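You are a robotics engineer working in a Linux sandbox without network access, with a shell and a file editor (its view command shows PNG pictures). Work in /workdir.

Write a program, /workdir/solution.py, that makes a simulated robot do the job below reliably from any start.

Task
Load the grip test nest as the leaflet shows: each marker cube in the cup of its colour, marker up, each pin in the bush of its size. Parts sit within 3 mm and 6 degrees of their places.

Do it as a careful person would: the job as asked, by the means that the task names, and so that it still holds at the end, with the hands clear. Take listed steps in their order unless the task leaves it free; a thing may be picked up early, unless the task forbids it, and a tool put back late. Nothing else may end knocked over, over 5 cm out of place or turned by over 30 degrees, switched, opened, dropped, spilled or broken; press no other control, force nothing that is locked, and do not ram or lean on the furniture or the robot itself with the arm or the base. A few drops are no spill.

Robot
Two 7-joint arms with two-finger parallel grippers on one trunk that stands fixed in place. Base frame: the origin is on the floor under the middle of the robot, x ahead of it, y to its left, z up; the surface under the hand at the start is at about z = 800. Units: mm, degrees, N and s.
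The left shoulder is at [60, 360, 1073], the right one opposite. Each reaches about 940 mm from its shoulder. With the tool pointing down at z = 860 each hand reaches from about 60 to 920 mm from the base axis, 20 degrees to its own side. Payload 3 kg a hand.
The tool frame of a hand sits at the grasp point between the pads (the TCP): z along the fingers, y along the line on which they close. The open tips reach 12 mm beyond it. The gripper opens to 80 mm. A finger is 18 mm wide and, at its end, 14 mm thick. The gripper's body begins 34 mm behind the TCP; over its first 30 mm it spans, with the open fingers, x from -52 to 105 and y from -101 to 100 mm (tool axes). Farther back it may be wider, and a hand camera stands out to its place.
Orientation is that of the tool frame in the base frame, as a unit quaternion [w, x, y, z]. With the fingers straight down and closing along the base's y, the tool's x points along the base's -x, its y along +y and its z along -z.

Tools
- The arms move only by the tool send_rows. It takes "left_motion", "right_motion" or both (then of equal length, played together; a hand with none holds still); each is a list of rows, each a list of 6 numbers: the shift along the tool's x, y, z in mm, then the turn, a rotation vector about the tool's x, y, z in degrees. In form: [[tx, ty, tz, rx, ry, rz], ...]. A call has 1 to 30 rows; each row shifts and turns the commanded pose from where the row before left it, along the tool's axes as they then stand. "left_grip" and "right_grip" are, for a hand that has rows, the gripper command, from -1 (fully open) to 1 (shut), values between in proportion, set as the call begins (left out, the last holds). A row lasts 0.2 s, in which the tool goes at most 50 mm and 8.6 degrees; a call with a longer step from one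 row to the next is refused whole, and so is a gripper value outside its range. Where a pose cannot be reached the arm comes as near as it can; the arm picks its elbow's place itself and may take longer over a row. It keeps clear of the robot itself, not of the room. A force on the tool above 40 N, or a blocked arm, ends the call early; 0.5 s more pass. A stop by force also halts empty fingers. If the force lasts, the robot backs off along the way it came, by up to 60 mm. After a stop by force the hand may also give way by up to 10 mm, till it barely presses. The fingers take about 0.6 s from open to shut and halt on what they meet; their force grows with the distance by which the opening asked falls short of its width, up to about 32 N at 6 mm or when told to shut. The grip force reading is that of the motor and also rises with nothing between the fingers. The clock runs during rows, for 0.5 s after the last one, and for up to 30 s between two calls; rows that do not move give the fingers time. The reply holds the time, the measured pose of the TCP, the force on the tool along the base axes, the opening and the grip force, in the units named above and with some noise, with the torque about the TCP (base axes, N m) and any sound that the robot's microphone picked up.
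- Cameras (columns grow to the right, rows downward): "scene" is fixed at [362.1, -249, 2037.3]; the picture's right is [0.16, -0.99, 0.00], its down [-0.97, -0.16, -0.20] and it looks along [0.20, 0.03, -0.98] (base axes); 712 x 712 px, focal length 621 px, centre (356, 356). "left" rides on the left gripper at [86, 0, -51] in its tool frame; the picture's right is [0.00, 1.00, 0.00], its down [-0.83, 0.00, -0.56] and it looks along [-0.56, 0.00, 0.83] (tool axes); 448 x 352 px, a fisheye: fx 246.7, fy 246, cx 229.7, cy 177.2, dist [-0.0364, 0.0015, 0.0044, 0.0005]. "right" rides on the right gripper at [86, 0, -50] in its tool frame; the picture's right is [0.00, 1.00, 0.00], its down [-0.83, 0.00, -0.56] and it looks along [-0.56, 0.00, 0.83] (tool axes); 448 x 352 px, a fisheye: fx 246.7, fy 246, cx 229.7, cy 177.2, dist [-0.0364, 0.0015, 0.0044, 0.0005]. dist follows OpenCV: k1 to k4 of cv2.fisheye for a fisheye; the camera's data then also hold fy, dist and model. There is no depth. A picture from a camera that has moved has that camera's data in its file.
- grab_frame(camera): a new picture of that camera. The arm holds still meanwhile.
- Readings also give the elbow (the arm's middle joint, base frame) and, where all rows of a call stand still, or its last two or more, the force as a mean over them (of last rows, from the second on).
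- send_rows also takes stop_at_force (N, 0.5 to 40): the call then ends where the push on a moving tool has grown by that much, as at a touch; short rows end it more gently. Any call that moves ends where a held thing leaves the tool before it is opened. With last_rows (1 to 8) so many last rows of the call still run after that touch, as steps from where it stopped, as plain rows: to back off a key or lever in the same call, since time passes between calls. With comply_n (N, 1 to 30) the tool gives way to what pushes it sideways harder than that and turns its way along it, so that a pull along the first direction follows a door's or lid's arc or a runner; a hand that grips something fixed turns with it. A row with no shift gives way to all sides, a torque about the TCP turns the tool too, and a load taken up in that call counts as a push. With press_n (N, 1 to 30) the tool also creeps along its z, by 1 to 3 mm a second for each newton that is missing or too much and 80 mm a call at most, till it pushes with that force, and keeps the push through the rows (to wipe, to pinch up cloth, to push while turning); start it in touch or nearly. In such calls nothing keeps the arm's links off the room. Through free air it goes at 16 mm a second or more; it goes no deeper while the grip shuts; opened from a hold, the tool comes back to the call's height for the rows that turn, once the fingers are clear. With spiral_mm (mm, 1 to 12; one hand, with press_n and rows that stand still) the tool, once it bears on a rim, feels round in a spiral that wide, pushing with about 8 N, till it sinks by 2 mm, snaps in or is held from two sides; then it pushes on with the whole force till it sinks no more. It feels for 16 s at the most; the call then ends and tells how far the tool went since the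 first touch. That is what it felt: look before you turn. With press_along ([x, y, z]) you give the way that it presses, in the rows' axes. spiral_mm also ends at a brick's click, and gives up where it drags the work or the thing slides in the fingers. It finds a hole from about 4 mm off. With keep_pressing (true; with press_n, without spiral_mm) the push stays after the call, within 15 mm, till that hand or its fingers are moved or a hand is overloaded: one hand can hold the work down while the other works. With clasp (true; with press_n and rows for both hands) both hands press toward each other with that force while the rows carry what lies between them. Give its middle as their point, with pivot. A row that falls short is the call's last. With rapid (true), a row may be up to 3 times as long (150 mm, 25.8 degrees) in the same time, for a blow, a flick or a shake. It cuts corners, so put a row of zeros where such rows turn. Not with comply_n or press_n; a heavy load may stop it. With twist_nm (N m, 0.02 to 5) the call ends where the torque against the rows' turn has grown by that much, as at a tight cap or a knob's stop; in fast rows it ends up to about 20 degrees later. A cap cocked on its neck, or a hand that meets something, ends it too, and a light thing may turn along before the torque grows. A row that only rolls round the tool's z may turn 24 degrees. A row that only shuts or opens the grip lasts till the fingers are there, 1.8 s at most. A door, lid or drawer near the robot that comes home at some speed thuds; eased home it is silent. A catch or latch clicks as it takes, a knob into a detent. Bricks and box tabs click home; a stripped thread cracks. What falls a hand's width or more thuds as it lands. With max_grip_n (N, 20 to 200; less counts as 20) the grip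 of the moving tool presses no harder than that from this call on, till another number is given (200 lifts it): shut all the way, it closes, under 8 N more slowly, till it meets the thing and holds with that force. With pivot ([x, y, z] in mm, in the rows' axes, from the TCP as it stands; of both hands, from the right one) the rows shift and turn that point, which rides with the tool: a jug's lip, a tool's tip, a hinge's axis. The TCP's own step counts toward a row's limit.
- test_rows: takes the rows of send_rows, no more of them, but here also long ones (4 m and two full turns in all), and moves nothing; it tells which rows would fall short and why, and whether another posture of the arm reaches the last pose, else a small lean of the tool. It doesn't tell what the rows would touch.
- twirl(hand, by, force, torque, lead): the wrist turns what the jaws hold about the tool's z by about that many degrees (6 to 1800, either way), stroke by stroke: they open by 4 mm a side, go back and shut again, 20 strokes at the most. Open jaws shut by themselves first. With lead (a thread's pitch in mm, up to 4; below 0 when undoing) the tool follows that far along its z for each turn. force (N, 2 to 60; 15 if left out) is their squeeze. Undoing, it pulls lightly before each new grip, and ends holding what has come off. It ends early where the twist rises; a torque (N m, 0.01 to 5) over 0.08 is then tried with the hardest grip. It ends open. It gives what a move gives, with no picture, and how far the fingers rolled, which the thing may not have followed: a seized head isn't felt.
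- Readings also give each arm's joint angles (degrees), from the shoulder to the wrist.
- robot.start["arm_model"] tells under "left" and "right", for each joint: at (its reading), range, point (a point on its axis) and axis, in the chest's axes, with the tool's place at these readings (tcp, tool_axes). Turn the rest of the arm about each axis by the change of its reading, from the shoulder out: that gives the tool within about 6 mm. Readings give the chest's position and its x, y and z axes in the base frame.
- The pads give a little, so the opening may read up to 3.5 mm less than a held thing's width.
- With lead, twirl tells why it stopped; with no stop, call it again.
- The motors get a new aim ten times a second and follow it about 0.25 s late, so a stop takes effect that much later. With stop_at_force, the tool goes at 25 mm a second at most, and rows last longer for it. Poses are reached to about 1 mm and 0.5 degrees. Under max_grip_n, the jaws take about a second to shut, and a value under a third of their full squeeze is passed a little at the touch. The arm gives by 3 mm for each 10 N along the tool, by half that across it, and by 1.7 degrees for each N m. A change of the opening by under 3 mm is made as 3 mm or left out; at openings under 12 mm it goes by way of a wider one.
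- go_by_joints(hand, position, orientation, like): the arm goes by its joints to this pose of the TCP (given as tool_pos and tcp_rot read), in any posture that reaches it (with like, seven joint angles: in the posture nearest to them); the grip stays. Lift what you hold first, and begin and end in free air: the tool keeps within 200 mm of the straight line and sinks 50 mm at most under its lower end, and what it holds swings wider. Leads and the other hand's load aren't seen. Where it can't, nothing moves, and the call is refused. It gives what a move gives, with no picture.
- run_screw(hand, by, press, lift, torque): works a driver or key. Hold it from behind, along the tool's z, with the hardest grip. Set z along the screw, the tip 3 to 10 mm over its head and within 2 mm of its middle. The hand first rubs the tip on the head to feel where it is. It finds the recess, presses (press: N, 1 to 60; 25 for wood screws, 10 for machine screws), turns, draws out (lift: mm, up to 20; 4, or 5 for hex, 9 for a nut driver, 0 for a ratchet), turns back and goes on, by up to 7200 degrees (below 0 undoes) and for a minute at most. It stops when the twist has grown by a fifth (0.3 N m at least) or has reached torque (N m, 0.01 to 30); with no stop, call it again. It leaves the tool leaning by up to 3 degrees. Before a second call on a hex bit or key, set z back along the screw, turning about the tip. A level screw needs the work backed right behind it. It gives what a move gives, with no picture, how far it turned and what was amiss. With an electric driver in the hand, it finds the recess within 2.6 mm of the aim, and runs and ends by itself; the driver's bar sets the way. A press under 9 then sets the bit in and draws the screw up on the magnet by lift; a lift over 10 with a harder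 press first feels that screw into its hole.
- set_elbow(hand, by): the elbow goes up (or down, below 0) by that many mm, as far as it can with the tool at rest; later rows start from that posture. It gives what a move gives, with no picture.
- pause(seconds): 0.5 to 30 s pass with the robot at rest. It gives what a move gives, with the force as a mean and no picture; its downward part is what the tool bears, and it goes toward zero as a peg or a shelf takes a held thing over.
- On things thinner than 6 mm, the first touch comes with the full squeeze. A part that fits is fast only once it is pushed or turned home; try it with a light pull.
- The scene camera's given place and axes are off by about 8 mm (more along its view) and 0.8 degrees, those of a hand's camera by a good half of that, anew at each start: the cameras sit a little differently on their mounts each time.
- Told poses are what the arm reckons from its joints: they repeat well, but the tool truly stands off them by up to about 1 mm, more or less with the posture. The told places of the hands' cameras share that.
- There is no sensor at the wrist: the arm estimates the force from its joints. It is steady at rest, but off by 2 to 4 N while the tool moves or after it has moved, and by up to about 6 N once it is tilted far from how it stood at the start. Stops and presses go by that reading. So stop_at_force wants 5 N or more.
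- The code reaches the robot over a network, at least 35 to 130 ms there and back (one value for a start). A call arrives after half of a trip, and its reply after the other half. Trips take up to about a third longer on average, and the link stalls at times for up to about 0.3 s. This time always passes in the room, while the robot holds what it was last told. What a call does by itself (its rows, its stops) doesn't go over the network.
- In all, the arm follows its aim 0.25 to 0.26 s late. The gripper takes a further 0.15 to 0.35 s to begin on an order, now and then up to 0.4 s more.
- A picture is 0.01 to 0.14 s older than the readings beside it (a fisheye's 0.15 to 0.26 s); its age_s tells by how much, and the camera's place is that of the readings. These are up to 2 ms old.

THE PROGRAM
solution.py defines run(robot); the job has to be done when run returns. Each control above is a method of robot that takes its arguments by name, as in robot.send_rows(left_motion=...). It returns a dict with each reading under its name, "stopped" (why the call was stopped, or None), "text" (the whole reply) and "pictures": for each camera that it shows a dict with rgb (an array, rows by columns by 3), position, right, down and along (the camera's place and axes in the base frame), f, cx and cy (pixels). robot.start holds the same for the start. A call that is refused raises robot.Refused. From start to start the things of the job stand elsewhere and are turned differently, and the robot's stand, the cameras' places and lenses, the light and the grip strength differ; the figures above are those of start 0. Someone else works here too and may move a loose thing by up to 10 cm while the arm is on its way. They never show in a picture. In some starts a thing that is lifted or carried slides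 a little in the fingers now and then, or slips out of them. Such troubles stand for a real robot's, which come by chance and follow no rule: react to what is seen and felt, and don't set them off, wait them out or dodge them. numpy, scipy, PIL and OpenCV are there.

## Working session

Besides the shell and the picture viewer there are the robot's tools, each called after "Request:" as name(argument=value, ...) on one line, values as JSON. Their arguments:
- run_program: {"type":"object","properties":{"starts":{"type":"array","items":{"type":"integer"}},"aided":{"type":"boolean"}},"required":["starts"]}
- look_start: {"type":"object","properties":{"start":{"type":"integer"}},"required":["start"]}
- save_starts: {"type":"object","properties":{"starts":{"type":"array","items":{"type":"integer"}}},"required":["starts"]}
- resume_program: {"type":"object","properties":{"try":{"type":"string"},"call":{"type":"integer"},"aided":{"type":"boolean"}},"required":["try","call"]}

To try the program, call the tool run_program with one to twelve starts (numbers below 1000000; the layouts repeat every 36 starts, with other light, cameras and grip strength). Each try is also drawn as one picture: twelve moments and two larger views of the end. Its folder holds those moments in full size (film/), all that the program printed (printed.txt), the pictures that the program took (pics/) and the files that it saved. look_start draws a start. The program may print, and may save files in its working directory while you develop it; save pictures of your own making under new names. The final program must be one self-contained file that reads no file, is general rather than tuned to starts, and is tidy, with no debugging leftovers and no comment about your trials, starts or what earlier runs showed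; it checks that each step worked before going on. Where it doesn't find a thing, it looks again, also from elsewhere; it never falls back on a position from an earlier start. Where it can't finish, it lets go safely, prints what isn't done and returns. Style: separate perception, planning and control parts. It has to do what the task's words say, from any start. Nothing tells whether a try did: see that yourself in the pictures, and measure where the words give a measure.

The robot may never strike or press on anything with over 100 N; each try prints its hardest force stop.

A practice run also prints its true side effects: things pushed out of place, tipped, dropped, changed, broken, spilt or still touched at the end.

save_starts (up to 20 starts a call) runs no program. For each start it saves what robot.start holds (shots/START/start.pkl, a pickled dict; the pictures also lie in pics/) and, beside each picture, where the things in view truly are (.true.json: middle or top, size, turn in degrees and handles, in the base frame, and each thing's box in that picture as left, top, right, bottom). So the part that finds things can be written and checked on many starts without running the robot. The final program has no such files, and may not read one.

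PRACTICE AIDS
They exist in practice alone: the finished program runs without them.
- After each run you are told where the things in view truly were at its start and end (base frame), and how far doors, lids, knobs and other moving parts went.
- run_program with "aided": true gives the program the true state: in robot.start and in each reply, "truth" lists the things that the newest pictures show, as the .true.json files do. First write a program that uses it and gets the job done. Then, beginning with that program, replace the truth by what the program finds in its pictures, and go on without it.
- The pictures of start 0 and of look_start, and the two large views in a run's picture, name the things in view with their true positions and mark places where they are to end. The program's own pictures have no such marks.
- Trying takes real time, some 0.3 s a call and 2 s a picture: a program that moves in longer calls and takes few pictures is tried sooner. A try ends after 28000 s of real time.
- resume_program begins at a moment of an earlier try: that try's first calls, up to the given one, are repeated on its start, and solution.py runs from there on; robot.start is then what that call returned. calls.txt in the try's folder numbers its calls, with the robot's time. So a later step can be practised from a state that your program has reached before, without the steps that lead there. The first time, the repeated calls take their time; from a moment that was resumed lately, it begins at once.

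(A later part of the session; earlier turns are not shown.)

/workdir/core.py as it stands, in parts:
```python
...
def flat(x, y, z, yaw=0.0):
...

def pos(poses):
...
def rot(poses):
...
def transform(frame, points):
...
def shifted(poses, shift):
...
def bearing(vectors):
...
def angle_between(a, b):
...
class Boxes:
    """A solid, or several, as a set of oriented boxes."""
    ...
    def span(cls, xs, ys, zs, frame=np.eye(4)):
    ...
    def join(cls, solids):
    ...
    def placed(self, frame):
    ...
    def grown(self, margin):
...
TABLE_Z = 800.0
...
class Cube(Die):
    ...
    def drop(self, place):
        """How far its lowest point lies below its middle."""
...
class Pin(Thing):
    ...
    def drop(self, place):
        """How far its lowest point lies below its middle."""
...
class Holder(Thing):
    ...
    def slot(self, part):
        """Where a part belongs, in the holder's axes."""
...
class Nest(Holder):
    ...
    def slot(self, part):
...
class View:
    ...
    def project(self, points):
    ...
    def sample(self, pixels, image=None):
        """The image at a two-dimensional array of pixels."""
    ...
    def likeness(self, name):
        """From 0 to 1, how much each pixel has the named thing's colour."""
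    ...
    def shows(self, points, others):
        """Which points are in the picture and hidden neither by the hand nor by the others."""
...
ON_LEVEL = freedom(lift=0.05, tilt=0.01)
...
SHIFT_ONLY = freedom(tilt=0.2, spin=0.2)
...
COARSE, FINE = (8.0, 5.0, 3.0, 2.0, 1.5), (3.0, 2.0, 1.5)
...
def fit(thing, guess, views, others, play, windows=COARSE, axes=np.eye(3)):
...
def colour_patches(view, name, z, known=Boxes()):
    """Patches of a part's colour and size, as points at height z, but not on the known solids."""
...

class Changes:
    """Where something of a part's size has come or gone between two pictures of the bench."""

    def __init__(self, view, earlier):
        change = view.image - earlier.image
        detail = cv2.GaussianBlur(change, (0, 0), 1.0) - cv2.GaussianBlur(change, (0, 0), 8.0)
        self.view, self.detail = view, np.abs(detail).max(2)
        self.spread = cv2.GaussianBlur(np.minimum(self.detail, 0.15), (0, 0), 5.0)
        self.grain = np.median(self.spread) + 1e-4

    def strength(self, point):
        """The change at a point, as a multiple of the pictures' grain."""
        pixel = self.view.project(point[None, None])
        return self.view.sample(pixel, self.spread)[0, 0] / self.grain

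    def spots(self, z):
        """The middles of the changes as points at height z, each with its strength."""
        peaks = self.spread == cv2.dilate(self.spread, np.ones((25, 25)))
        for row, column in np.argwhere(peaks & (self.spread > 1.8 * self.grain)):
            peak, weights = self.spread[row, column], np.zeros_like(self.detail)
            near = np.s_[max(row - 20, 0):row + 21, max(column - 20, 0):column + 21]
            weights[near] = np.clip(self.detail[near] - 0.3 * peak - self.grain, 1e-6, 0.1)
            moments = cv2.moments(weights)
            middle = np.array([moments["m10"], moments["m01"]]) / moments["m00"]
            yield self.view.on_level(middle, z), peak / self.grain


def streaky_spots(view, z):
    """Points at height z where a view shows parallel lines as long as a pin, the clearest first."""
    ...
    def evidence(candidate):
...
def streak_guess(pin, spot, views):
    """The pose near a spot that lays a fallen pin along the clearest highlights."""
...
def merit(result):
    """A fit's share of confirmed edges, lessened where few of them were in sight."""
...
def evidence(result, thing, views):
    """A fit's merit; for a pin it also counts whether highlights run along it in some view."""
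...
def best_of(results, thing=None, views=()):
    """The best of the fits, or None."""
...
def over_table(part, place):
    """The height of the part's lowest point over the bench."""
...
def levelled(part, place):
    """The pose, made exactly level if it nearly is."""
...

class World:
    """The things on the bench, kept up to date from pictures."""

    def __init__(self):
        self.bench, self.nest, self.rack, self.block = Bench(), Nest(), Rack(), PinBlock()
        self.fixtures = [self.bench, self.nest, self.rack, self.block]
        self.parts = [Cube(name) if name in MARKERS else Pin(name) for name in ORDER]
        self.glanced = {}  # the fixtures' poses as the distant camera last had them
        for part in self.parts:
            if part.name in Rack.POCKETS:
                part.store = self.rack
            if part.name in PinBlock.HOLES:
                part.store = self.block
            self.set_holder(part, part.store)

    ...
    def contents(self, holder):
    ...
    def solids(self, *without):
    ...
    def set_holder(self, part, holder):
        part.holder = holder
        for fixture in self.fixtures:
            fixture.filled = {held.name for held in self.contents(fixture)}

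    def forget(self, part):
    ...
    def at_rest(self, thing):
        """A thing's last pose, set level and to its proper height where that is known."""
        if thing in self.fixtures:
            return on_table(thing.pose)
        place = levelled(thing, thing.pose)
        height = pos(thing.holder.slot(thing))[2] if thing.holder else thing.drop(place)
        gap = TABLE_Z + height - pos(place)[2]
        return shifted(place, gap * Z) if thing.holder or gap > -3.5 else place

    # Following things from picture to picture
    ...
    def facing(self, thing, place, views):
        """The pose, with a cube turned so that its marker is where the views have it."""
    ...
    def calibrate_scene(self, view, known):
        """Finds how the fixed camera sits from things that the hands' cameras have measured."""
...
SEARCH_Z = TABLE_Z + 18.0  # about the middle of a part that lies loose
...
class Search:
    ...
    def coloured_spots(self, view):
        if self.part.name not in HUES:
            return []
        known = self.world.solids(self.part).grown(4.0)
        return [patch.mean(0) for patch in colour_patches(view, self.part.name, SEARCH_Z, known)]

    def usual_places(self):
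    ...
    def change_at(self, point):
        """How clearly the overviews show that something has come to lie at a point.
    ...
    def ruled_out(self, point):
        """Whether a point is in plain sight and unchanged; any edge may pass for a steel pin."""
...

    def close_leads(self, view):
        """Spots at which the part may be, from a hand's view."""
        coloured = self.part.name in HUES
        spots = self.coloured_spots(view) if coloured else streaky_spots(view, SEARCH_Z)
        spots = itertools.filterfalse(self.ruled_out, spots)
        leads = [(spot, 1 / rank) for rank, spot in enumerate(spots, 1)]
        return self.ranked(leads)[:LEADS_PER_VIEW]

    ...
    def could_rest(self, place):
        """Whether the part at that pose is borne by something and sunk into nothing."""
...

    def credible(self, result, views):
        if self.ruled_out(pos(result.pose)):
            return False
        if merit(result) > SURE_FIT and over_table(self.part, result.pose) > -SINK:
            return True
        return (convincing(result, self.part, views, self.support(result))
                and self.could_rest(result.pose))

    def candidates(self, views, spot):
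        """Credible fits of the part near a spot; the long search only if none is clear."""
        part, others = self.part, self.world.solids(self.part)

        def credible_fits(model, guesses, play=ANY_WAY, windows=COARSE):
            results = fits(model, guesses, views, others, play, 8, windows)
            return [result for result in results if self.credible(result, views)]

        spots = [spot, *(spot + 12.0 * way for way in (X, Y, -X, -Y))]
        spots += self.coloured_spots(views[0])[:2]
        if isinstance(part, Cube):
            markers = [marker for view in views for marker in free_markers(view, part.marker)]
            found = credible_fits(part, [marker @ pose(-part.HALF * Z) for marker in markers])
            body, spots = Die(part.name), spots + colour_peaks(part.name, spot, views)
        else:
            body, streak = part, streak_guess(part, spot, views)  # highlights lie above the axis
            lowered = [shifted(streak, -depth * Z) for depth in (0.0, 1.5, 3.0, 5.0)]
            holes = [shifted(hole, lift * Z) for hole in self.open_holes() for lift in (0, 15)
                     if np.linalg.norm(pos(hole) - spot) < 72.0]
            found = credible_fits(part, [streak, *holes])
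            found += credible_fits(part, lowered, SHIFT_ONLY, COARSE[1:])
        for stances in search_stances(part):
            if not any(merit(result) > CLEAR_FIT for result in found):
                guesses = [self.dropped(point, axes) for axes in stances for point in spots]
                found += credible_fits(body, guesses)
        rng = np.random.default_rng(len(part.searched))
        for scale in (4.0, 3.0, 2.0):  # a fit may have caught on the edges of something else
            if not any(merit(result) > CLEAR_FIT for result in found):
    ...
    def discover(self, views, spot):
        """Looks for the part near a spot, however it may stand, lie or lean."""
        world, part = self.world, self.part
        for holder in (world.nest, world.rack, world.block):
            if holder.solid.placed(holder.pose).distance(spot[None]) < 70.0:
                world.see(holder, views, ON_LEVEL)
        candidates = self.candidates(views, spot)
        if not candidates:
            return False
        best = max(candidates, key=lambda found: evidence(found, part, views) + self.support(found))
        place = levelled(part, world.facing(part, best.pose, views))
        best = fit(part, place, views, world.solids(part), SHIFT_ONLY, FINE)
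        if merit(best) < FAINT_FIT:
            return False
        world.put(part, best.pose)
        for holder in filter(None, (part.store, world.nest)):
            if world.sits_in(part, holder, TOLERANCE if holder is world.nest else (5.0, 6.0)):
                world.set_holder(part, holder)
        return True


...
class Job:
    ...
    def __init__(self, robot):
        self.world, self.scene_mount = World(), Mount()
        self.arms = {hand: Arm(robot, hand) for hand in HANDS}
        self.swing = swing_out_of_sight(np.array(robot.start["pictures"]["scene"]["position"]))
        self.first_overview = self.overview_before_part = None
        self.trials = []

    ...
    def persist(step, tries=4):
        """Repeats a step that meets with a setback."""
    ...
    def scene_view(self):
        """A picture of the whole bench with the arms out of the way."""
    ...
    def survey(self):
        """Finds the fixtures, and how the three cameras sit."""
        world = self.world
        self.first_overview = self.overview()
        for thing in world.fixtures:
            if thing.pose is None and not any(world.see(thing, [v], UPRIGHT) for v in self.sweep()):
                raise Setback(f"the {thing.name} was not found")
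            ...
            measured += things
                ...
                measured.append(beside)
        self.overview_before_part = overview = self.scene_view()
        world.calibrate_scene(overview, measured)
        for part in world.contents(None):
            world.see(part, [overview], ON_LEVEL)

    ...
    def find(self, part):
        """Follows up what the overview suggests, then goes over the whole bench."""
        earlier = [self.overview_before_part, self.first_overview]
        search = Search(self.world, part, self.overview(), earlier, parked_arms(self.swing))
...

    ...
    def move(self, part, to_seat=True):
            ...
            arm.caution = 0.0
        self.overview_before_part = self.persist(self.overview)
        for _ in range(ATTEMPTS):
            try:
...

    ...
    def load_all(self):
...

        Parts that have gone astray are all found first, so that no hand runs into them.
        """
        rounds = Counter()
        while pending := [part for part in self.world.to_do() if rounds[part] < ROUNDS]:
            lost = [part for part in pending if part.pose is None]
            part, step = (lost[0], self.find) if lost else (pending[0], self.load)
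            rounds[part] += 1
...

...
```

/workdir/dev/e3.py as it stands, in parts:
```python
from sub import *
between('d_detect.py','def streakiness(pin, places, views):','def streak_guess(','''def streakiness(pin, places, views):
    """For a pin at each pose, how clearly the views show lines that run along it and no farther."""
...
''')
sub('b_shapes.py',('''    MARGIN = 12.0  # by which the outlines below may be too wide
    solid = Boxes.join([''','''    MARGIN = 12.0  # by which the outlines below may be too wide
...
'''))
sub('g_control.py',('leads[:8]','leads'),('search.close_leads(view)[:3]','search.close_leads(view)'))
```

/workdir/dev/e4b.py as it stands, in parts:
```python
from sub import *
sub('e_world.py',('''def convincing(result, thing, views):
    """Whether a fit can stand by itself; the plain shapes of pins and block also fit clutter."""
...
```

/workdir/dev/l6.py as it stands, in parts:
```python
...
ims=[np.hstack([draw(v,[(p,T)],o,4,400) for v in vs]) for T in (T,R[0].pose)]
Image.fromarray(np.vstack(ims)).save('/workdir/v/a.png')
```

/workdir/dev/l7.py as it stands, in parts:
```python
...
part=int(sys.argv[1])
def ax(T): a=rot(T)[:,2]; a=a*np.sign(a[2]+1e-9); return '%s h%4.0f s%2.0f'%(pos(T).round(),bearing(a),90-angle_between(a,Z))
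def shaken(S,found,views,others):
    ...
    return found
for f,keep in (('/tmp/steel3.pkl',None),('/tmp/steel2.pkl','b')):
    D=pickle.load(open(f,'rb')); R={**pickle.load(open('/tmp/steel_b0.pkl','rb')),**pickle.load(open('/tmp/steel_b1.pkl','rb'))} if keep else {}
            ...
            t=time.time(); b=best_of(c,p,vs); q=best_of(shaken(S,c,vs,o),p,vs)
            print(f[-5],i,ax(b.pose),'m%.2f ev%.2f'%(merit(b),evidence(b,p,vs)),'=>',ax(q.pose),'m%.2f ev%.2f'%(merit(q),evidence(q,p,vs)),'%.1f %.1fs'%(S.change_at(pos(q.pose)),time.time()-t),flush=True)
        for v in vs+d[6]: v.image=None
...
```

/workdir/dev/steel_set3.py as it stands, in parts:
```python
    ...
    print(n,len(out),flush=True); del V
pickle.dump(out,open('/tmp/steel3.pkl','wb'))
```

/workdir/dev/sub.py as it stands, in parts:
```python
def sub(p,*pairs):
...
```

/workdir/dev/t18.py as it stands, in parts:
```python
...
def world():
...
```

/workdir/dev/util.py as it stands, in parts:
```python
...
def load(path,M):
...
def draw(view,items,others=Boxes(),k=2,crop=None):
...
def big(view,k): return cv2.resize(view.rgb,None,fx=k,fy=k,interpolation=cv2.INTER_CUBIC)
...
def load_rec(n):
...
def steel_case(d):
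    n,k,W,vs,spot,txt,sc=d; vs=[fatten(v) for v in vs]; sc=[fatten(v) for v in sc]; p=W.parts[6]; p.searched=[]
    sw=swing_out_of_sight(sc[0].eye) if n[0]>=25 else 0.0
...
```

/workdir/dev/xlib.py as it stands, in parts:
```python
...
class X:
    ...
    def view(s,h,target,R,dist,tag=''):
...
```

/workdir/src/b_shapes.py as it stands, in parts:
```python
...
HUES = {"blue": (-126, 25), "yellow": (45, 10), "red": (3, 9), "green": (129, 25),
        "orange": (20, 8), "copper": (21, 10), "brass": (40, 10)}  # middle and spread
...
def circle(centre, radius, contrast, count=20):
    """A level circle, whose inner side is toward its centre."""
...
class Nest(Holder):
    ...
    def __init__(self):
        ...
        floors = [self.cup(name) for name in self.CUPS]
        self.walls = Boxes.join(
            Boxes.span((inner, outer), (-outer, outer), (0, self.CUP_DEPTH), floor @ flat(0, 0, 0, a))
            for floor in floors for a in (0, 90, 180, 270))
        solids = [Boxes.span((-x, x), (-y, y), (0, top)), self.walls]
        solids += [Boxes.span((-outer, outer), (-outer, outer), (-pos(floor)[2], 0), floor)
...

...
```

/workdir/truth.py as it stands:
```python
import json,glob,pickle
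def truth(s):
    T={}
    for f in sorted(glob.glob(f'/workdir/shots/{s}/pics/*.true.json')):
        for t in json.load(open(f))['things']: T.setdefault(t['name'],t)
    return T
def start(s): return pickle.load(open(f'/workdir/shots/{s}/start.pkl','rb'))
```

```bash
cd /workdir/dev; export OMP_NUM_THREADS=1 OPENBLAS_NUM_THREADS=1
cat > e.py <<'E'
from sub import *
sub('b_shapes.py',
('''        self.walls = Boxes.join(
            Boxes.span((inner, outer), (-outer, outer), (0, self.CUP_DEPTH), floor @ flat(0, 0, 0, a))
            for floor in floors for a in (0, 90, 180, 270))
''','''        wall = Boxes.span((inner, outer), (-outer, outer), (0, self.CUP_DEPTH))
        self.walls = Boxes.join(wall.placed(floor @ flat(0, 0, 0, quarter))
                                for floor in floors for quarter in (0, 90, 180, 270))
'''))
sub('d_detect.py',
('''class Changes:''','''def colour_share(name, points, views, others):
    """How much of a part's colour the views show at these points; steel counts as a faint one."""
    if name not in HUES:
        return 0.2
    values = [view.sample(view.project(points)[None], view.likeness(name))[0] for view in views]
    shown = [view.shows(points, others) for view in views]
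    return np.sum(np.multiply(values, shown)) / max(np.sum(shown), 1)


class Changes:'''))
sub('e_world.py',
('''        known = self.world.solids(self.part).grown(4.0)
        return [patch.mean(0) for patch in colour_patches(view, self.part.name, SEARCH_Z, known)]
''','''        world, name = self.world, self.part.name
        known = world.solids(self.part, *world.holders) + world.nest.walls.placed(world.nest.pose)
        return [patch.mean(0) for patch in colour_patches(view, name, SEARCH_Z, known.grown(4.0))]
'''),
('''        self.fixtures = [self.bench, self.nest, self.rack, self.block]
''','''        self.holders = [self.nest, self.rack, self.block]
        self.fixtures = [self.bench, *self.holders]
'''),
('''        for fixture in self.fixtures:
            fixture.filled = {held.name for held in self.contents(fixture)}
''','''        for each in self.holders:
            each.filled = {held.name for held in self.contents(each)}
'''),
('''        for holder in (world.nest, world.rack, world.block):
''','''        for holder in world.holders:
'''),
('''    def credible(self, result, views):
        if self.ruled_out(pos(result.pose)):
            return False
''','''    def mistaken(self, place, views):
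        """Whether what lies at that pose has more of the colour of another lost part."""
        part, others = self.part, self.world.solids(self.part)
        rivals = [other for other in self.world.parts
                  if other.pose is None and type(other) is type(part) and other is not part]
        inside = np.mgrid[-2:3, -2:3, -2:3].reshape(3, -1).T * part.solid.halves.max(0) / 2.8
        points = transform(place, inside)
        return any(colour_share(rival.name, points, views, others)
                   > colour_share(part.name, points, views, others) for rival in rivals)

    def credible(self, result, views):
        if self.ruled_out(pos(result.pose)) or self.mistaken(result.pose, views):
            return False
'''))
sub('g_control.py',
('''        self.first_overview = self.overview_before_part = None
''','''        self.first_overview = None
        self.last_overviews = {}  # for each part, the last from while its place was known
'''),
('''        self.overview_before_part = overview = self.scene_view()
        world.calibrate_scene(overview, measured)
''','''        overview = self.scene_view()
        self.last_overviews = dict.fromkeys(world.parts, overview)
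        world.calibrate_scene(overview, measured)
'''),
('''[self.overview_before_part, self.first_overview]''','''[self.last_overviews[part], self.first_overview]'''),
('''        self.overview_before_part = self.persist(self.overview)
''','''        known = [other for other in self.world.parts if other.pose is not None]
        self.last_overviews |= dict.fromkeys(known, self.persist(self.overview))
'''),
('''        Parts that have gone astray are all found first, so that no hand runs into them.
''','''        Parts that have gone astray are all sought first, so that no hand runs into them.
'''),
('''            lost = [part for part in pending if part.pose is None]
''','''            lost = [part for part in pending if part.pose is None and not part.searched]
'''))
E
python e.py; cd ..; ./build.sh none; awk 'length>100' core.py; cd dev;  grep -n "DISCOVER\|SETBACK\|PLAN\|PLACE\|lost\|LEADS" ../runs/031_start135/log.txt | sed -e 's/  */ /g' | cut -c1-135 | sed -n '14,220p'
```

```text
292:PLACE copper seat=True cost 0.0 [ 750.57 -250.3 837.84] y-128.3 t0.2
317:PLAN steel left cost 10.6 open 25 0.4s
328:PLACE steel seat=False cost 10.0 [460. 40. 830.] y155.3 t0.0
336:PLAN steel right cost 0.1 open 25 0.9s
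346:PLACE steel seat=True cost 0.0 [ 757.61 -310.39 837.98] y111.9 t0.0
348:SETBACK it slipped out of the fingers
390: LEADS [[592.0, -79.0], [623.0, -128.0], [568.0, -87.0], [727.0, 1.0], [327.0, -489.0], [851.0, 375.0], [594.0, -228.0], [690.0, 68
398: DISCOVER steel [592.42 -79.3 818. ] 3 False None 14.1s
406: DISCOVER steel [ 622.67 -128.21 818. ] 3 False None 13.1s
414: DISCOVER steel [568. -87.3 818. ] 3 False None 13.2s
424: DISCOVER steel [726.94 0.61 818. ] 3 False None 12.9s
433: DISCOVER steel [ 327.4 -489.14 818. ] 3 False None 12.9s
442: DISCOVER steel [851.04 374.77 818. ] 3 False None 11.7s
452: DISCOVER steel [ 594.04 -228.07 818. ] 3 False None 12.3s
462: DISCOVER steel [689.64 67.9 818. ] 3 False None 12.6s
473: DISCOVER steel [ 348.6 -442.83 818. ] 3 True [ 349.51 -453.43 801.53] y62.3 t90.0 m0.68 None 20.5s
474:PLAN steel right cost 79.1 open 65 3.1s
482:PLACE steel seat=False cost 26.0 [440. 20. 806.5] y-140.0 t90.0
484:SETBACK it slipped out of the fingers
492: LEADS [[364.0, -249.0], [592.0, -79.0], [622.0, -128.0], [403.0, -165.0], [728.0, 1.0], [594.0, -228.0], [622.0, -335.0], [758.0, 
499: DISCOVER steel [ 363.62 -249.41 818. ] 3 False None 12.5s
507: DISCOVER steel [592.28 -79.17 818. ] 3 False None 12.2s
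515: DISCOVER steel [ 622.09 -127.97 818. ] 3 False None 11.0s
522: DISCOVER steel [ 402.6 -164.8 818. ] 3 False None 12.7s
532: DISCOVER steel [728.29 1.35 818. ] 3 False None 12.8s
542: DISCOVER steel [ 594.1 -227.99 818. ] 3 False None 12.8s
550: DISCOVER steel [ 622.42 -335.35 818. ] 3 False None 13.3s
558: DISCOVER steel [ 757.58 -310.65 818. ] 3 False None 12.8s
567: DISCOVER steel [ 381.61 -216.26 818. ] 3 True [ 381.8 -215.08 807.11] y148.1 t90.0 m0.57 None 19.6s
568:PLAN steel left cost 21.8 open 25 0.5s
578:PLACE steel seat=False cost 12.3 [440. 20. 830.] y-132.9 t0.0
586:PLAN steel right cost 0.4 open 25 0.9s
596:PLACE steel seat=True cost 0.2 [ 757.47 -310.61 837.95] y126.8 t0.0
619:PLAN brass left cost 10.3 open 29 0.4s
630:PLACE brass seat=False cost 10.0 [460. 40. 830.] y-159.9 t0.0
638:PLAN brass right cost 0.1 open 29 0.9s
647:PLACE brass seat=True cost 0.0 [ 765.28 -369.96 838.02] y141.8 t0.0
```

```bash
cd /workdir/dev; export OMP_NUM_THREADS=1 OPENBLAS_NUM_THREADS=1; grep -n "calib" ../runs/031_start135/log.txt; sed -n '425,433p;463,499p;559,567p' ../runs/031_start135/log.txt | grep "pic\|DISC\|sight steel" | cut -c1-100| tr '\n' ' '; grep -n "pic scene" ../runs/031_start135/log.txt | tr '\n' ' '
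cat > l8.py <<'E'
from util import *
from PIL import Image
V,M=load_rec((31,135))
import copy
def slim(v):
    v=copy.copy(v); v.image=None; v.__dict__.pop('chroma',None); return v
pickle.dump({k:slim(v) for k,v in V.items()},open('/tmp/v135.pkl','wb'))
E
timeout 300 python l8.py
```

```text
37:   calib True [-4.32  1.93 -0.6  -0.25 -0.03  0.2 ]
62:   calib True [ 1.75  3.42  0.38  0.05 -0.07  0.22]
76:   calib scene [ 3.83 -2.85 -2.32 -0.08 -0.33  0.27]
#293 pic right #296 pic right #299 pic right    DISCOVER steel [ 327.4  -489.14  818.  ] 3 False  None 12.9s #340 pic right #343 pic right #346 pic right #349 pic right    DISCOVER steel [ 348.6  -442.83  818.  ] 3 True [ 349.51 -453.43  801.53] y62.3 t90.0 m0.68 None  #352 pic right    sight steel 1 [ 349.16 -452.81  808.  ] y63.8 t90.0 m0.52 n35 d [-0.35  0.61  6.47  0.    0.01  1 #362 pic scene #365 pic right #368 pic right #371 pic right    DISCOVER steel [ 363.62 -249.41  818.  ] 3 False  None 12.5s #443 pic right #446 pic right #449 pic right #452 pic right    DISCOVER steel [ 381.61 -216.26  818.  ] 3 True [ 381.8  -215.08  807.11] y148.1 t90.0 m0.57 None 4:#6 pic scene 68:#52 pic scene 79:#53 pic scene 115:#76 pic scene 150:#97 pic scene 187:#120 pic scene 224:#143 pic scene 258:#163 pic scene 312:#205 pic scene 351:#238 pic scene 385:#248 pic scene 487:#362 pic scene 614:#492 pic scene 666:#532 pic scene 
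```

```bash
cd /workdir/dev; export OMP_NUM_THREADS=1 OPENBLAS_NUM_THREADS=1
cat > l9.py <<'E'
from util import *
from PIL import Image
V=pickle.load(open('/tmp/v135.pkl','rb'))
def crop(k,c,z=2,s=300,lead=None):
    v=V[k]; im=big(v,z); 
    for pt,col in ((c,(0,255,0)),(lead,(255,0,0))):
        if pt is not None: cv2.circle(im,tuple((v.project(np.array(pt,float))*z).astype(int).tolist()),2,col,-1)
    q=(v.project(np.array(c,float))*z).astype(int); x=int(np.clip(q[0]-s//2,0,im.shape[1]-s)); y=int(np.clip(q[1]-s//2,0,im.shape[0]-s)); im=im[y:y+s,x:x+s].copy(); cv2.putText(im,str(k),(3,14),0,.5,(255,0,255)); return im
a=(349.5,-453,806.5); b=(381.8,-215,806.5); la=(327,-489,818); lb=(364,-249,818)
ims=[crop(248,a,3,lead=la)]+[crop(k,a,lead=la) for k in (293,296,299)]+[crop(362,b,3,lead=lb)]+[crop(k,b,lead=lb) for k in (365,368,371)]+[crop(k,a) for k in (343,346)]+[crop(k,b) for k in (446,449)]
Image.fromarray(np.vstack([np.hstack(ims[i:i+4]) for i in range(0,len(ims),4)])).save('/workdir/v/a.png')
print(V[248].eye)
E
timeout 300 python l9.py
```

```text
[ -432.78 -1617.32  1463.62]
```

View /workdir/v/a.png

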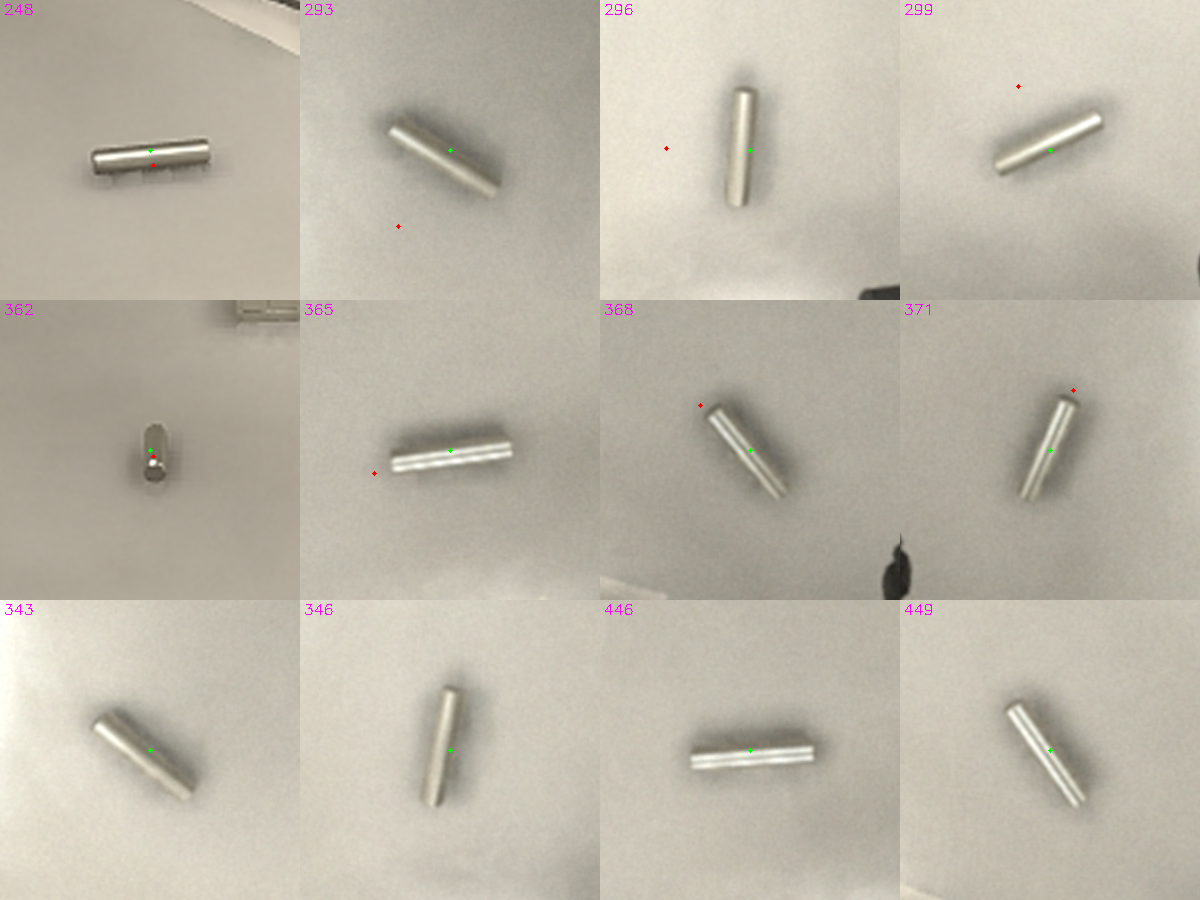

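```bash
cd /workdir/dev; export OMP_NUM_THREADS=1 OPENBLAS_NUM_THREADS=1
cat > e.py <<'E'
from sub import *
sub('e_world.py',
('''class World:
''','''def settled(part, place):
    """The pose of a loose part, levelled and set on the bench if it is that low."""
    place = levelled(part, place)
    height = over_table(part, place)
    return shifted(place, -height * Z) if height < 3.5 else place


class World:
'''),
('''        place = levelled(thing, thing.pose)
        height = pos(thing.holder.slot(thing))[2] if thing.holder else thing.drop(place)
        gap = TABLE_Z + height - pos(place)[2]
        return shifted(place, gap * Z) if thing.holder or gap > -3.5 else place
''','''        if not thing.holder:
            return settled(thing, thing.pose)
        gap = TABLE_Z + pos(thing.holder.slot(thing))[2] - pos(thing.pose)[2]
        return shifted(levelled(thing, thing.pose), gap * Z)
'''),
('''    def close_leads(self, view):
        """Spots at which the part may be, from a hand's view."""
        coloured = self.part.name in HUES
        spots = self.coloured_spots(view) if coloured else streaky_spots(view, SEARCH_Z)
        spots = itertools.filterfalse(self.ruled_out, spots)
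        leads = [(spot, 1 / rank) for rank, spot in enumerate(spots, 1)]
''','''    def telling_spots(self, view):
        """Where a hand's view shows the part's colour or, for steel, streaks; clearest first."""
        if self.part.name in HUES:
            return self.coloured_spots(view)
        return list(itertools.filterfalse(self.ruled_out, streaky_spots(view, SEARCH_Z)))

    def close_leads(self, view):
        """Spots at which the part may be, from a hand's view."""
        leads = [(spot, 1 / rank) for rank, spot in enumerate(self.telling_spots(view), 1)]
'''),
('''        spots = [spot, *(spot + 12.0 * way for way in (X, Y, -X, -Y))]
        spots += self.coloured_spots(views[0])[:2]
''','''        shown = self.telling_spots(views[0])[:2]
        spots = [spot, *(spot + 12.0 * way for way in (X, Y, -X, -Y)), *shown]
'''),
('''            body, streak = part, streak_guess(part, spot, views)  # highlights lie above the axis
            lowered = [shifted(streak, -depth * Z) for depth in (0.0, 1.5, 3.0, 5.0)]
''','''            body, streaks = part, [streak_guess(part, point, views) for point in (spot, *shown)]
            lowered = [shifted(streak, -depth * Z)  # highlights lie above the axis
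                       for streak in streaks for depth in (0.0, 1.5, 3.0, 5.0)]
'''),
('''credible_fits(part, [streak, *holes])''','''credible_fits(part, streaks + holes)'''),
('''        place = levelled(part, world.facing(part, best.pose, views))
        best = fit(part, place, views, world.solids(part), SHIFT_ONLY, FINE)
''','''        place = settled(part, world.facing(part, best.pose, views))
        best = fit(part, place, views, world.solids(part), ON_LEVEL, FINE)
'''))
E
python e.py; cd ..; ./build.sh none; awk 'length>100' core.py; cd dev
sed -i -e 's/^for n,nmax in .*/for n,nmax in (((29,15),9),((29,6),9),((29,20),9),((31,135),9),((31,136),9)):/' -e 's/nf<2/nf<(9 if n[1]==135 else 2)/' steel_set3.py; timeout 300 python steel_set3.py
cat > steel_run3.py <<'E'
from util import *
part=int(sys.argv[1]); only=[int(a) for a in sys.argv[2:]]
def ax(T): a=rot(T)[:,2]; a=a*np.sign(a[2]+1e-9); return '%s h%4.0f s%2.0f'%(pos(T).round(),bearing(a),90-angle_between(a,Z))
for f,off in (('/tmp/steel3.pkl',100),('/tmp/steel2.pkl',0)):
    D=pickle.load(open(f,'rb'))
    for i,d in enumerate(D,off):
        if i%2!=part or (only and i not in only): continue
        S,vs,spot=steel_case(d); p=S.part
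        for o in S.world.parts:
            if o.pose is None and o is not p: o.pose=flat(0,3000,0)
        if S.discover(vs,spot):
            b=fit(p,p.pose,vs,S.world.solids(p),ON_LEVEL*.001,(1.5,))
            print(i,d[0],ax(b.pose),'m%.2f ev%.2f'%(merit(b),evidence(b,p,vs)),'%.1f'%S.change_at(pos(b.pose)),'| lead off %.0f'%np.linalg.norm((spot-pos(p.pose))[:2]),d[5][:5],flush=True)
        for v in vs+d[6]: v.image=None
    del D
print(999,'done')
E
(timeout 1200 python steel_run3.py 0 > /tmp/o0 2>&1 & timeout 1200 python steel_run3.py 1 > /tmp/o1 2>&1; wait) & 
sleep 5; grep -n "SETBACK\|INJECT\|DISCOVER" ../runs/031_start136/log.txt | cut -c1-150; python summary.py 031
```

```text
(29, 15) 7
(29, 6) 9
(29, 20) 10
(31, 135) 21
(31, 136) 22
142:SETBACK it slipped out of the fingers
158:   DISCOVER red [576.11 137.22 818.  ] 3 True [568.76 132.91 827.22] y-87.6 t0.0 m0.83 rack 1.7s
221:SETBACK it did not come to rest at the height of its place
347:SETBACK it slipped out of the fingers
361:   DISCOVER steel [407.43 -28.49 818.  ] 3 True [409.51 -22.32 804.07] y143.8 t89.8 m0.73 None 16.2s
477:SETBACK the right arm fell short of its aim
031_start120 maxF 3 press 0 spirals 0 nest [] | scene d {'nest': [0.0, 0.0, 0.0], 'rack': [-1.0, -0.0, 0.0], 'pin b': [-0.0, 0.0, 0.0]}
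       held brass [ 0.73 0.95 29.95] d [ 0.12 0.95 17.14 -0.12 0. -0. ] m0.75 n43 1.0s
031_start121 maxF 10 press 1 spirals 0 nest [] | scene d {'nest': [2.0, 1.0, -1.0], 'rack': [-0.0, -0.0, 0.0], 'pin b': [1.0, 2.0, 0.0]}
       held brass [ 2.79 1.03 39.36] d [ 2.64 1.03 25.36 0.88 0. -0. ] m0.64 n41 1.0s
031_start122 maxF 4 press 0 spirals 0 nest [] | scene d {'nest': [-1.0, -0.0, 0.0], 'rack': [-0.0, -0.0, 0.0], 'pin b': [-0.0, -0.0, 0.0]}
031_start131 maxF 7 press 0 spirals 0 nest ['#419 [2.8 8.7 1.2]'] | scene d {'nest': [2.0, 7.0, 2.0], 'rack': [9.0, 9.0, 2.0], 'pin b': [-0.0, -1.0, -0.0]}
       held brass [-3.02 0.71 16.85] d [-6. 0.71 6.33 -0.07 -7.63 -0.15] m0.66 n30 0.9s
031_start135 maxF 6 press 0 spirals 0 nest [] | scene d {'nest': [0.0, -0.0, 0.0], 'rack': [-0.0, -0.0, 0.0], 'pin b': [-1.0, -2.0, 0.0]}
031_start136 maxF 10 press 2 spirals 0 nest ['#329 [-2.1  3.9  0.7]'] | scene d {'nest': [-0.0, 6.0, 0.0], 'rack': [-0.0, -0.0, 0.0], 'pin b': [2.0, 4.0, 0.0]}
       held brass [ 1.82 0.5 36.59] d [ 1.93 0.5 21.69 0.94 0.01 -0. ] m0.82 n48 0.9s
```

```bash
cd /workdir/dev; sed -n '204,236p;462,500p' ../runs/031_start136/log.txt | sed -e 's/  */ /g' | cut -c1-190
```

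```text
#123 206s l 4 [574.1, 66.9, 896.3] [-87.5 -0.1 -0.1] w 50.0 F [1.5, -2.1, 1.7] q [ 27 21 3 118 -1 41 -57] 
#124 210s l 18 [574.4, 66.8, 840.1] [-87.5 -0.2 -0.2] w 50.0 F [1.2, -0.6, 1.8] q [ 29 27 1 118 -1 34 -57] ['stop_at_force'] 
#125 212s l 6 [574.3, 66.4, 840.3] [-87.5 -0.2 -0.2] w 37.4 F [1.2, -1.3, 1.7] q [ 29 27 1 118 -1 34 -57] ['left_grip'] 
#126 214s l 5 [574.0, 66.7, 876.6] [-87.5 -0.1 -0.1] w 37.4 F [2.2, -0.1, 1.3] q [ 28 23 1 118 -1 38 -57] 
PLACE green seat=True cost 0.5 [ 573.38 -213.88 831.32] y-88.3 t0.1
#128 217s l 14 [574.3, -213.4, 931.2] [-88.1 -0.6 -0.1] w 37.4 F [2.4, 0.2, 1.7] q [ 44 50 6 63 -5 66 -38] 
#129 pic left
 held green [-3.2 1.57 13.5 ] d [-2.85 1.57 0.4 -0.34 -0.23 0.42] m0.94 n91 1.0s
 sight nest 1 [ 643.7 -294.1 799.19] y-104.5 t0.2 m0.82 n163 d [ 0.3 -0.91 -0.96 0.18 -0.02 -1.15] 0.1s
#130 222s l 16 [573.4, -209.9, 865.8] [-89.4 0.3 0.3] w 37.4 F [0.8, 1.0, 0.2] q [ 44 55 6 64 -6 62 -39] ['stop_at_force'] 
#131 pic left
 held green [-3.13 1.57 13.5 ] d [ 0.06 -0. 0.01 -0.06 0.12 0.12] m0.91 n88 0.9s
 sight nest 1 [ 644.23 -294.52 799.5 ] y-104.5 t0.2 m0.82 n60 d [ 0.53 -0.42 0.3 -0.08 -0.21 0.03] 0.1s
#132 224s l 3 [574.0, -210.6, 863.2] [-89.4 0.3 0.3] w 37.4 F [0.8, -0.2, 0.3] q [ 44 55 6 64 -6 62 -39] 
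#133 226s l 15 [574.4, -210.9, 856.1] [-89.4 0.3 0.3] w 37.4 F [0.8, -1.3, 1.3] q [ 44 56 6 64 -6 61 -39] ['stop_at_force'] stopped in row 8 (left hand): the force on the tool changed 
#134 230s l 15 [574.6, -211.0, 855.9] [-89.4 0.5 0.3] w 37.4 F [-0.1, -1.2, 9.8] q [ 44 56 6 64 -6 61 -39] ['press_n', 'press_along'] 
#135 232s l 5 [574.0, -210.4, 875.2] [-89.4 0.4 0.4] w 37.4 F [0.8, -1.2, -1.0] q [ 44 54 6 64 -6 62 -39] 
SETBACK it did not come to rest at the height of its place
PLACE green seat=True cost 7.4 [ 575.66 -213.9 830.52] y-89.5 t0.2
#137 233s l 5 [574.0, -210.8, 930.6] [-89. 0.3 0.3] w 37.4 F [1.1, -0.8, -0.9] q [ 44 50 7 62 -6 68 -39] 
#138 pic left
 held green [-3.35 1.58 13.57] d [-0.21 0.01 0.07 0.02 -0.15 0.04] m0.94 n91 1.1s
 sight nest 1 [ 644.13 -294.18 799.39] y-104.5 t0.2 m0.77 n155 d [-0.1 0.33 -0.11 0.06 0.2 -0.03] 0.2s
#139 238s l 16 [574.1, -211.1, 865.4] [-89. 0.3 0.3] w 37.4 F [-0.1, -1.3, 1.0] q [ 44 55 7 64 -6 62 -38] ['stop_at_force'] 
#140 pic left
 held green [-3.1 1.54 13.49] d [ 0.25 -0.04 -0.08 0.07 0.21 0.01] m0.90 n88 1.0s
 sight nest 1 [ 644.43 -294.3 799.51] y-104.5 t0.1 m0.88 n64 d [ 0.29 -0.12 0.12 -0.14 -0.22 0.03] 0.2s
#141 241s l 3 [574.0, -211.2, 864.1] [-89. 0.3 0.3] w 37.4 F [0.3, -0.9, 0.8] q [ 44 55 7 64 -6 62 -38] 
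#142 242s l 3 [575.1, -210.7, 861.3] [-88.9 0.3 0.3] w 37.4 F [0.3, -1.5, 2.2] q [ 44 56 7 64 -6 61 -38] 
#143 243s l 3 [574.2, -211.0, 860.5] [-89. 0.3 0.3] w 37.4 F [0.6, -1.4, 2.5] q [ 44 56 7 64 -6 61 -38] 
#144 246s l 14 [574.5, -211.2, 844.4] [-88.7 -0.2 0.1] w 37.4 F [3.5, -0.9, 1.9] q [ 44 57 7 65 -6 59 -38] ['stop_at_force'] stopped in row 13 (left hand): the force on the tool changed 
#145 248s l 4 [574.4, -210.3, 844.1] [-88.7 0.2 0.3] w 50.4 F [2.8, -1.0, 0.9] q [ 44 57 7 64 -6 60 -38] ['left_grip'] 
#146 250s l 7 [574.0, -210.5, 909.0] [-88.8 0.2 0.3] w 50.4 F [-1.3, -1.3, -0.7] q [ 44 52 7 64 -6 65 -38] 
PLACE brass seat=True cost 0.1 [ 730.16 -374.2 838.02] y-148.5 t0.0
#316 591s r 4 [731.6, -375.3, 964.3] [ 1.5 -0.2 -0.7] w 16.0 F [0.4, 0.5, -5.9] q [ 2 27 -4 96 3 56 -5] 
#317 pic right
 held brass [ 1.77 0.5 36.59] d [-0.05 0. 0. 0.07 0. -0. ] m0.82 n48 1.0s
 sight nest 1 [ 644.75 -291.88 800.02] y-103.5 t0.0 m0.88 n94 d [ 0.19 0.05 0. -0. -0. 0.01] 0.1s
#318 596s r 15 [731.9, -375.7, 904.3] [ 1.5 -0.5 -1.3] w 16.0 F [3.3, -1.2, -3.7] q [ 1 32 -3 99 4 49 -6] ['stop_at_force'] 
#319 pic right
 held brass [ 3.97 0.42 36.58] d [ 2.2 -0.08 -0.01 0.05 -0. -0. ] m0.45 n30 0.9s
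 sight nest 1 [ 644.64 -291.83 800.04] y-103.5 t0.0 m0.79 n68 d [-0.12 0.05 0.03 0. -0. 0.02] 0.1s
#320 598s r 3 [732.8, -375.5, 902.9] [ 1.5 -0.5 -1.3] w 16.0 F [2.8, -0.3, -4.0] q [ 1 32 -3 98 4 49 -6] 
#321 599s r 3 [734.1, -375.1, 900.9] [ 1.5 -0.5 -1.3] w 16.0 F [2.7, -1.1, -4.0] q [ 1 33 -3 98 4 49 -6] 
#322 600s r 18 [734.3, -375.3, 898.6] [ 1.5 -0.5 -1.4] w 16.0 F [1.9, -1.1, -3.7] q [ 1 33 -3 98 4 49 -6] ['stop_at_force'] stopped in row 4 (right hand): the force on the tool changed 
#323 604s r 15 [735.7, -373.9, 898.4] [ 1.6 -1.1 -1.6] w 16.0 F [1.2, 1.1, 9.7] q [ 1 33 -3 98 4 48 -6] ['press_n', 'press_along'] 
#324 605s r 4 [734.3, -375.7, 912.6] [ 1.3 -0.4 -1.4] w 16.0 F [0.4, -0.9, -5.3] q [ 1 32 -3 98 4 50 -5] 
#325 606s r 3 [734.2, -375.7, 912.5] [ 1.3 -0.4 -1.4] w 16.0 F [0.3, -1.0, -5.3] q [ 1 32 -3 98 4 50 -5] 
SETBACK the right arm fell short of its aim
#326 pic scene
 sight bench 1 [ 835.45 -604.55 800. ] y-89.9 t0.0 m0.92 n72 d [-0.77 -0.78 0. 0. -0. -0.46] 0.0s
 sight nest 1 none 2.5s
 sight rack 1 [605.84 67.96 800. ] y-86.8 t0.0 m0.77 n164 d [ 0.01 0.09 0.42 -0.04 0.07 -0.27] 0.1s
 sight pin block 1 [736.29 275.72 800. ] y-69.8 t0.0 m0.86 n151 d [-0.75 -0.57 0.82 -0.08 0.12 1.48] 0.1s
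PLACE brass seat=True cost 0.2 [ 730.28 -374.06 838.05] y-178.5 t0.0
#328 612s r 10 [733.3, -376.5, 988.7] [-28.4 -0.5 -0.9] w 16.0 F [0.9, 0.0, -1.5] q [ 5 26 -8 96 5 58 24] 
#329 pic right
 held brass [ 3.39 1.55 36.58] d [-0.58 1.12 -0. -1.36 0. 0.01] m0.63 n40 1.0s
 sight nest 1 [ 642.52 -287.94 800.01] y-102.8 t0.0 m0.92 n97 d [-2.12 3.89 -0.03 0. 0. 0.64] 0.1s
#330 618s r 20 [730.5, -371.5, 903.8] [-28. -0.1 -0. ] w 16.0 F [1.2, 0.2, -3.3] q [ 6 32 -7 99 5 49 24] ['stop_at_force'] 
#331 pic right
 held brass [ 3.86 1.3 36.56] d [ 0.47 -0.25 -0.02 -0.48 0.01 0. ] m0.63 n39 1.1s
 sight nest 1 [ 642.76 -287.73 800.03] y-103.0 t0.0 m0.81 n64 d [ 0.24 0.2 0.02 0. -0. -0.13] 0.2s
#332 620s r 3 [731.7, -372.2, 902.7] [-28. -0.1 -0. ] w 16.0 F [0.6, 0.5, -4.7] q [ 6 32 -7 98 5 49 24] 
#333 624s r 19 [731.5, -371.5, 876.3] [-28. -0.1 -0.1] w 16.0 F [-0.4, 1.8, -4.3] q [ 5 35 -7 99 6 47 24] ['stop_at_force'] stopped in row 17 (right hand): the force on the tool change 
#334 626s r 4 [730.8, -372.6, 876.3] [-28. -0.1 -0.1] w 28.8 F [-0.3, 1.4, -5.1] q [ 5 35 -7 99 6 47 24] ['right_grip'] 
#335 628s r 7 [731.1, -371.9, 941.2] [-28. -0.1 -0.1] w 28.8 F [1.7, 0.8, -4.1] q [ 6 29 -8 98 5 54 24] 
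#336 pic right
 sight nest 1 [ 642.64 -287.31 800.01] y-102.9 t0.0 m0.90 n62 d [-0.13 0.42 -0.02 -0. 0. 0.03] 0.1s
 sight brass 1 [ 729.57 -368.96 838. ] y-177.9 t0.0 m0.83 n40 d [ 0.51 -0.24 -0.02 -0. 0. 0. ] 0.1s
 CHECK brass [0.56 0. ]
#338 632s r 15 [319.9, -619.7, 1122.0] [-29.8 0.2 0.3] w 28.8 F [1.2, 2.5, -2.0] q [-16 -38 -24 143 -16 73 -1] 
```

```bash
sleep 420; sort -k1,1n /tmp/o0 /tmp/o1
```

```text
                  ^^^^^^^^^^^^^
                  ^^^^^^^^^^^^^
       ~~~~~~~~~~^^^^^^^^^
       ~~~~~~~~~~^^^^^^^^^
    for holder in world.holders:
    for holder in world.holders:
    if S.discover(vs,spot):
    if S.discover(vs,spot):
  File "/workdir/core.py", line 1540, in discover
  File "/workdir/core.py", line 1540, in discover
  File "/workdir/dev/steel_run3.py", line 11, in <module>
  File "/workdir/dev/steel_run3.py", line 11, in <module>
AttributeError: 'World' object has no attribute 'holders'
AttributeError: 'World' object has no attribute 'holders'
Traceback (most recent call last):
Traceback (most recent call last):
101 (29, 15) [507.  62. 823.] h 108 s20 m0.73 ev0.86 15.2 | lead off 9 True 
103 (29, 15) [508.  63. 828.] h 107 s18 m0.71 ev0.83 14.2 | lead off 54 False
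106 (29, 15) [ 717. -312.  859.] h 160 s24 m0.88 ev0.88 1.1 | lead off 228 True 
107 (29, 6) [792. 267. 836.] h-174 s90 m0.58 ev0.56 4.0 | lead off 40 True 
108 (29, 6) [679. 102. 824.] h -51 s10 m0.59 ev0.79 21.0 | lead off 5 True 
109 (29, 20) [ 622. -113.  828.] h  77 s 0 m0.80 ev1.03 10.0 | lead off 4 True 
112 (31, 135) [ 863. -127.  814.] h-167 s16 m0.58 ev0.58 1.0 | lead off 297 False
114 (31, 135) [ 346. -457.  806.] h 152 s 0 m0.67 ev0.87 36.0 | lead off 37 False
115 (31, 135) [678. 110. 817.] h 100 s23 m0.61 ev0.61 2.1 | lead off 316 False
118 (31, 135) [ 346. -458.  810.] h -28 s 6 m0.53 ev0.73 32.9 | lead off 15 True 
119 (31, 135) [ 373. -213.  807.] h  58 s 0 m0.69 ev0.71 23.6 | lead off 37 False
120 (31, 135) [ 382. -215.  807.] h-122 s 0 m0.59 ev0.77 31.0 | lead off 1 True 
121 (31, 136) [408. -23. 806.] h  54 s 0 m0.68 ev1.00 24.5 | lead off 6 True 
```

```bash
cd /workdir/dev; export OMP_NUM_THREADS=1 OPENBLAS_NUM_THREADS=1
sed -i 's/^    n,k,W,vs,spot,txt,sc=d; /    n,k,W,vs,spot,txt,sc=d; W.holders=[W.nest,W.rack,W.block]; W.nest.walls=Nest().walls; /' util.py
cat > l10.py <<'E'
from util import *
from PIL import Image
D=pickle.load(open('/tmp/steel3.pkl','rb'))
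def ax(T): a=rot(T)[:,2]; a=a*np.sign(a[2]+1e-9); return '%s head %3.0f slope %2.0f'%(pos(T).round(1),bearing(a),90-angle_between(a,Z))
ims=[]
for i in (6,0):
    S,vs,spot=steel_case(D[i]); p=S.part; o=S.world.solids(p)
    print([q.name for q in S.world.parts if q.pose is None])
    for q in S.world.parts:
        if q.pose is None and q is not p: q.pose=flat(0,3000,0)
    print('shown',S.telling_spots(vs[0])[:3])
    c=S.candidates(vs,spot)
    for r in sorted(c,key=lambda r:-evidence(r,p,vs))[:4]: print(i,ax(r.pose),'m%.2f n%.0f ev%.2f'%(merit(r),r.count,evidence(r,p,vs)),S.could_rest(r.pose),merit(fit(p,settled(p,r.pose),vs,o,ON_LEVEL,FINE)))
    if c: ims.append(np.hstack([draw(v,[(p,best_of(c,p,vs).pose)],o,4,400) for v in vs]))
Image.fromarray(np.vstack(ims)).save('/workdir/v/a.png')
E
timeout 300 python l10.py
```

```text
['steel']
shown [array([ 720.41, -311.89,  818.  ]), array([ 685.91, -328.39,  818.  ]), array([ 540.41, -259.39,  818.  ])]
6 [ 716.4 -311.9  859.1] head 160 slope 24 m0.84 n55 ev0.84 False 0.8760416666666667Traceback (most recent call last):
  File "/workdir/dev/l10.py", line 14, in <module>
    if c: ims.append(np.hstack([draw(v,[(p,best_of(c,p,vs).pose)],o,4,400) for v in vs]))
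                     ~~~~~~~~~^^^^^^^^^^^^^^^^^^^^^^^^^^^^^^^^^^^^^^^^^^^^^^^^^^^^^^^^^^
    return _nx.concatenate(arrs, 1, dtype=dtype, casting=casting)
           ~~~~~~~~~~~~~~~^^^^^^^^^^^^^^^^^^^^^^^^^^^^^^^^^^^^^^^
ValueError: all the input array dimensions except for the concatenation axis must match exactly, but along dimension 0, the array at index 0 has size 400 and the array at index 1 has size 1408
```

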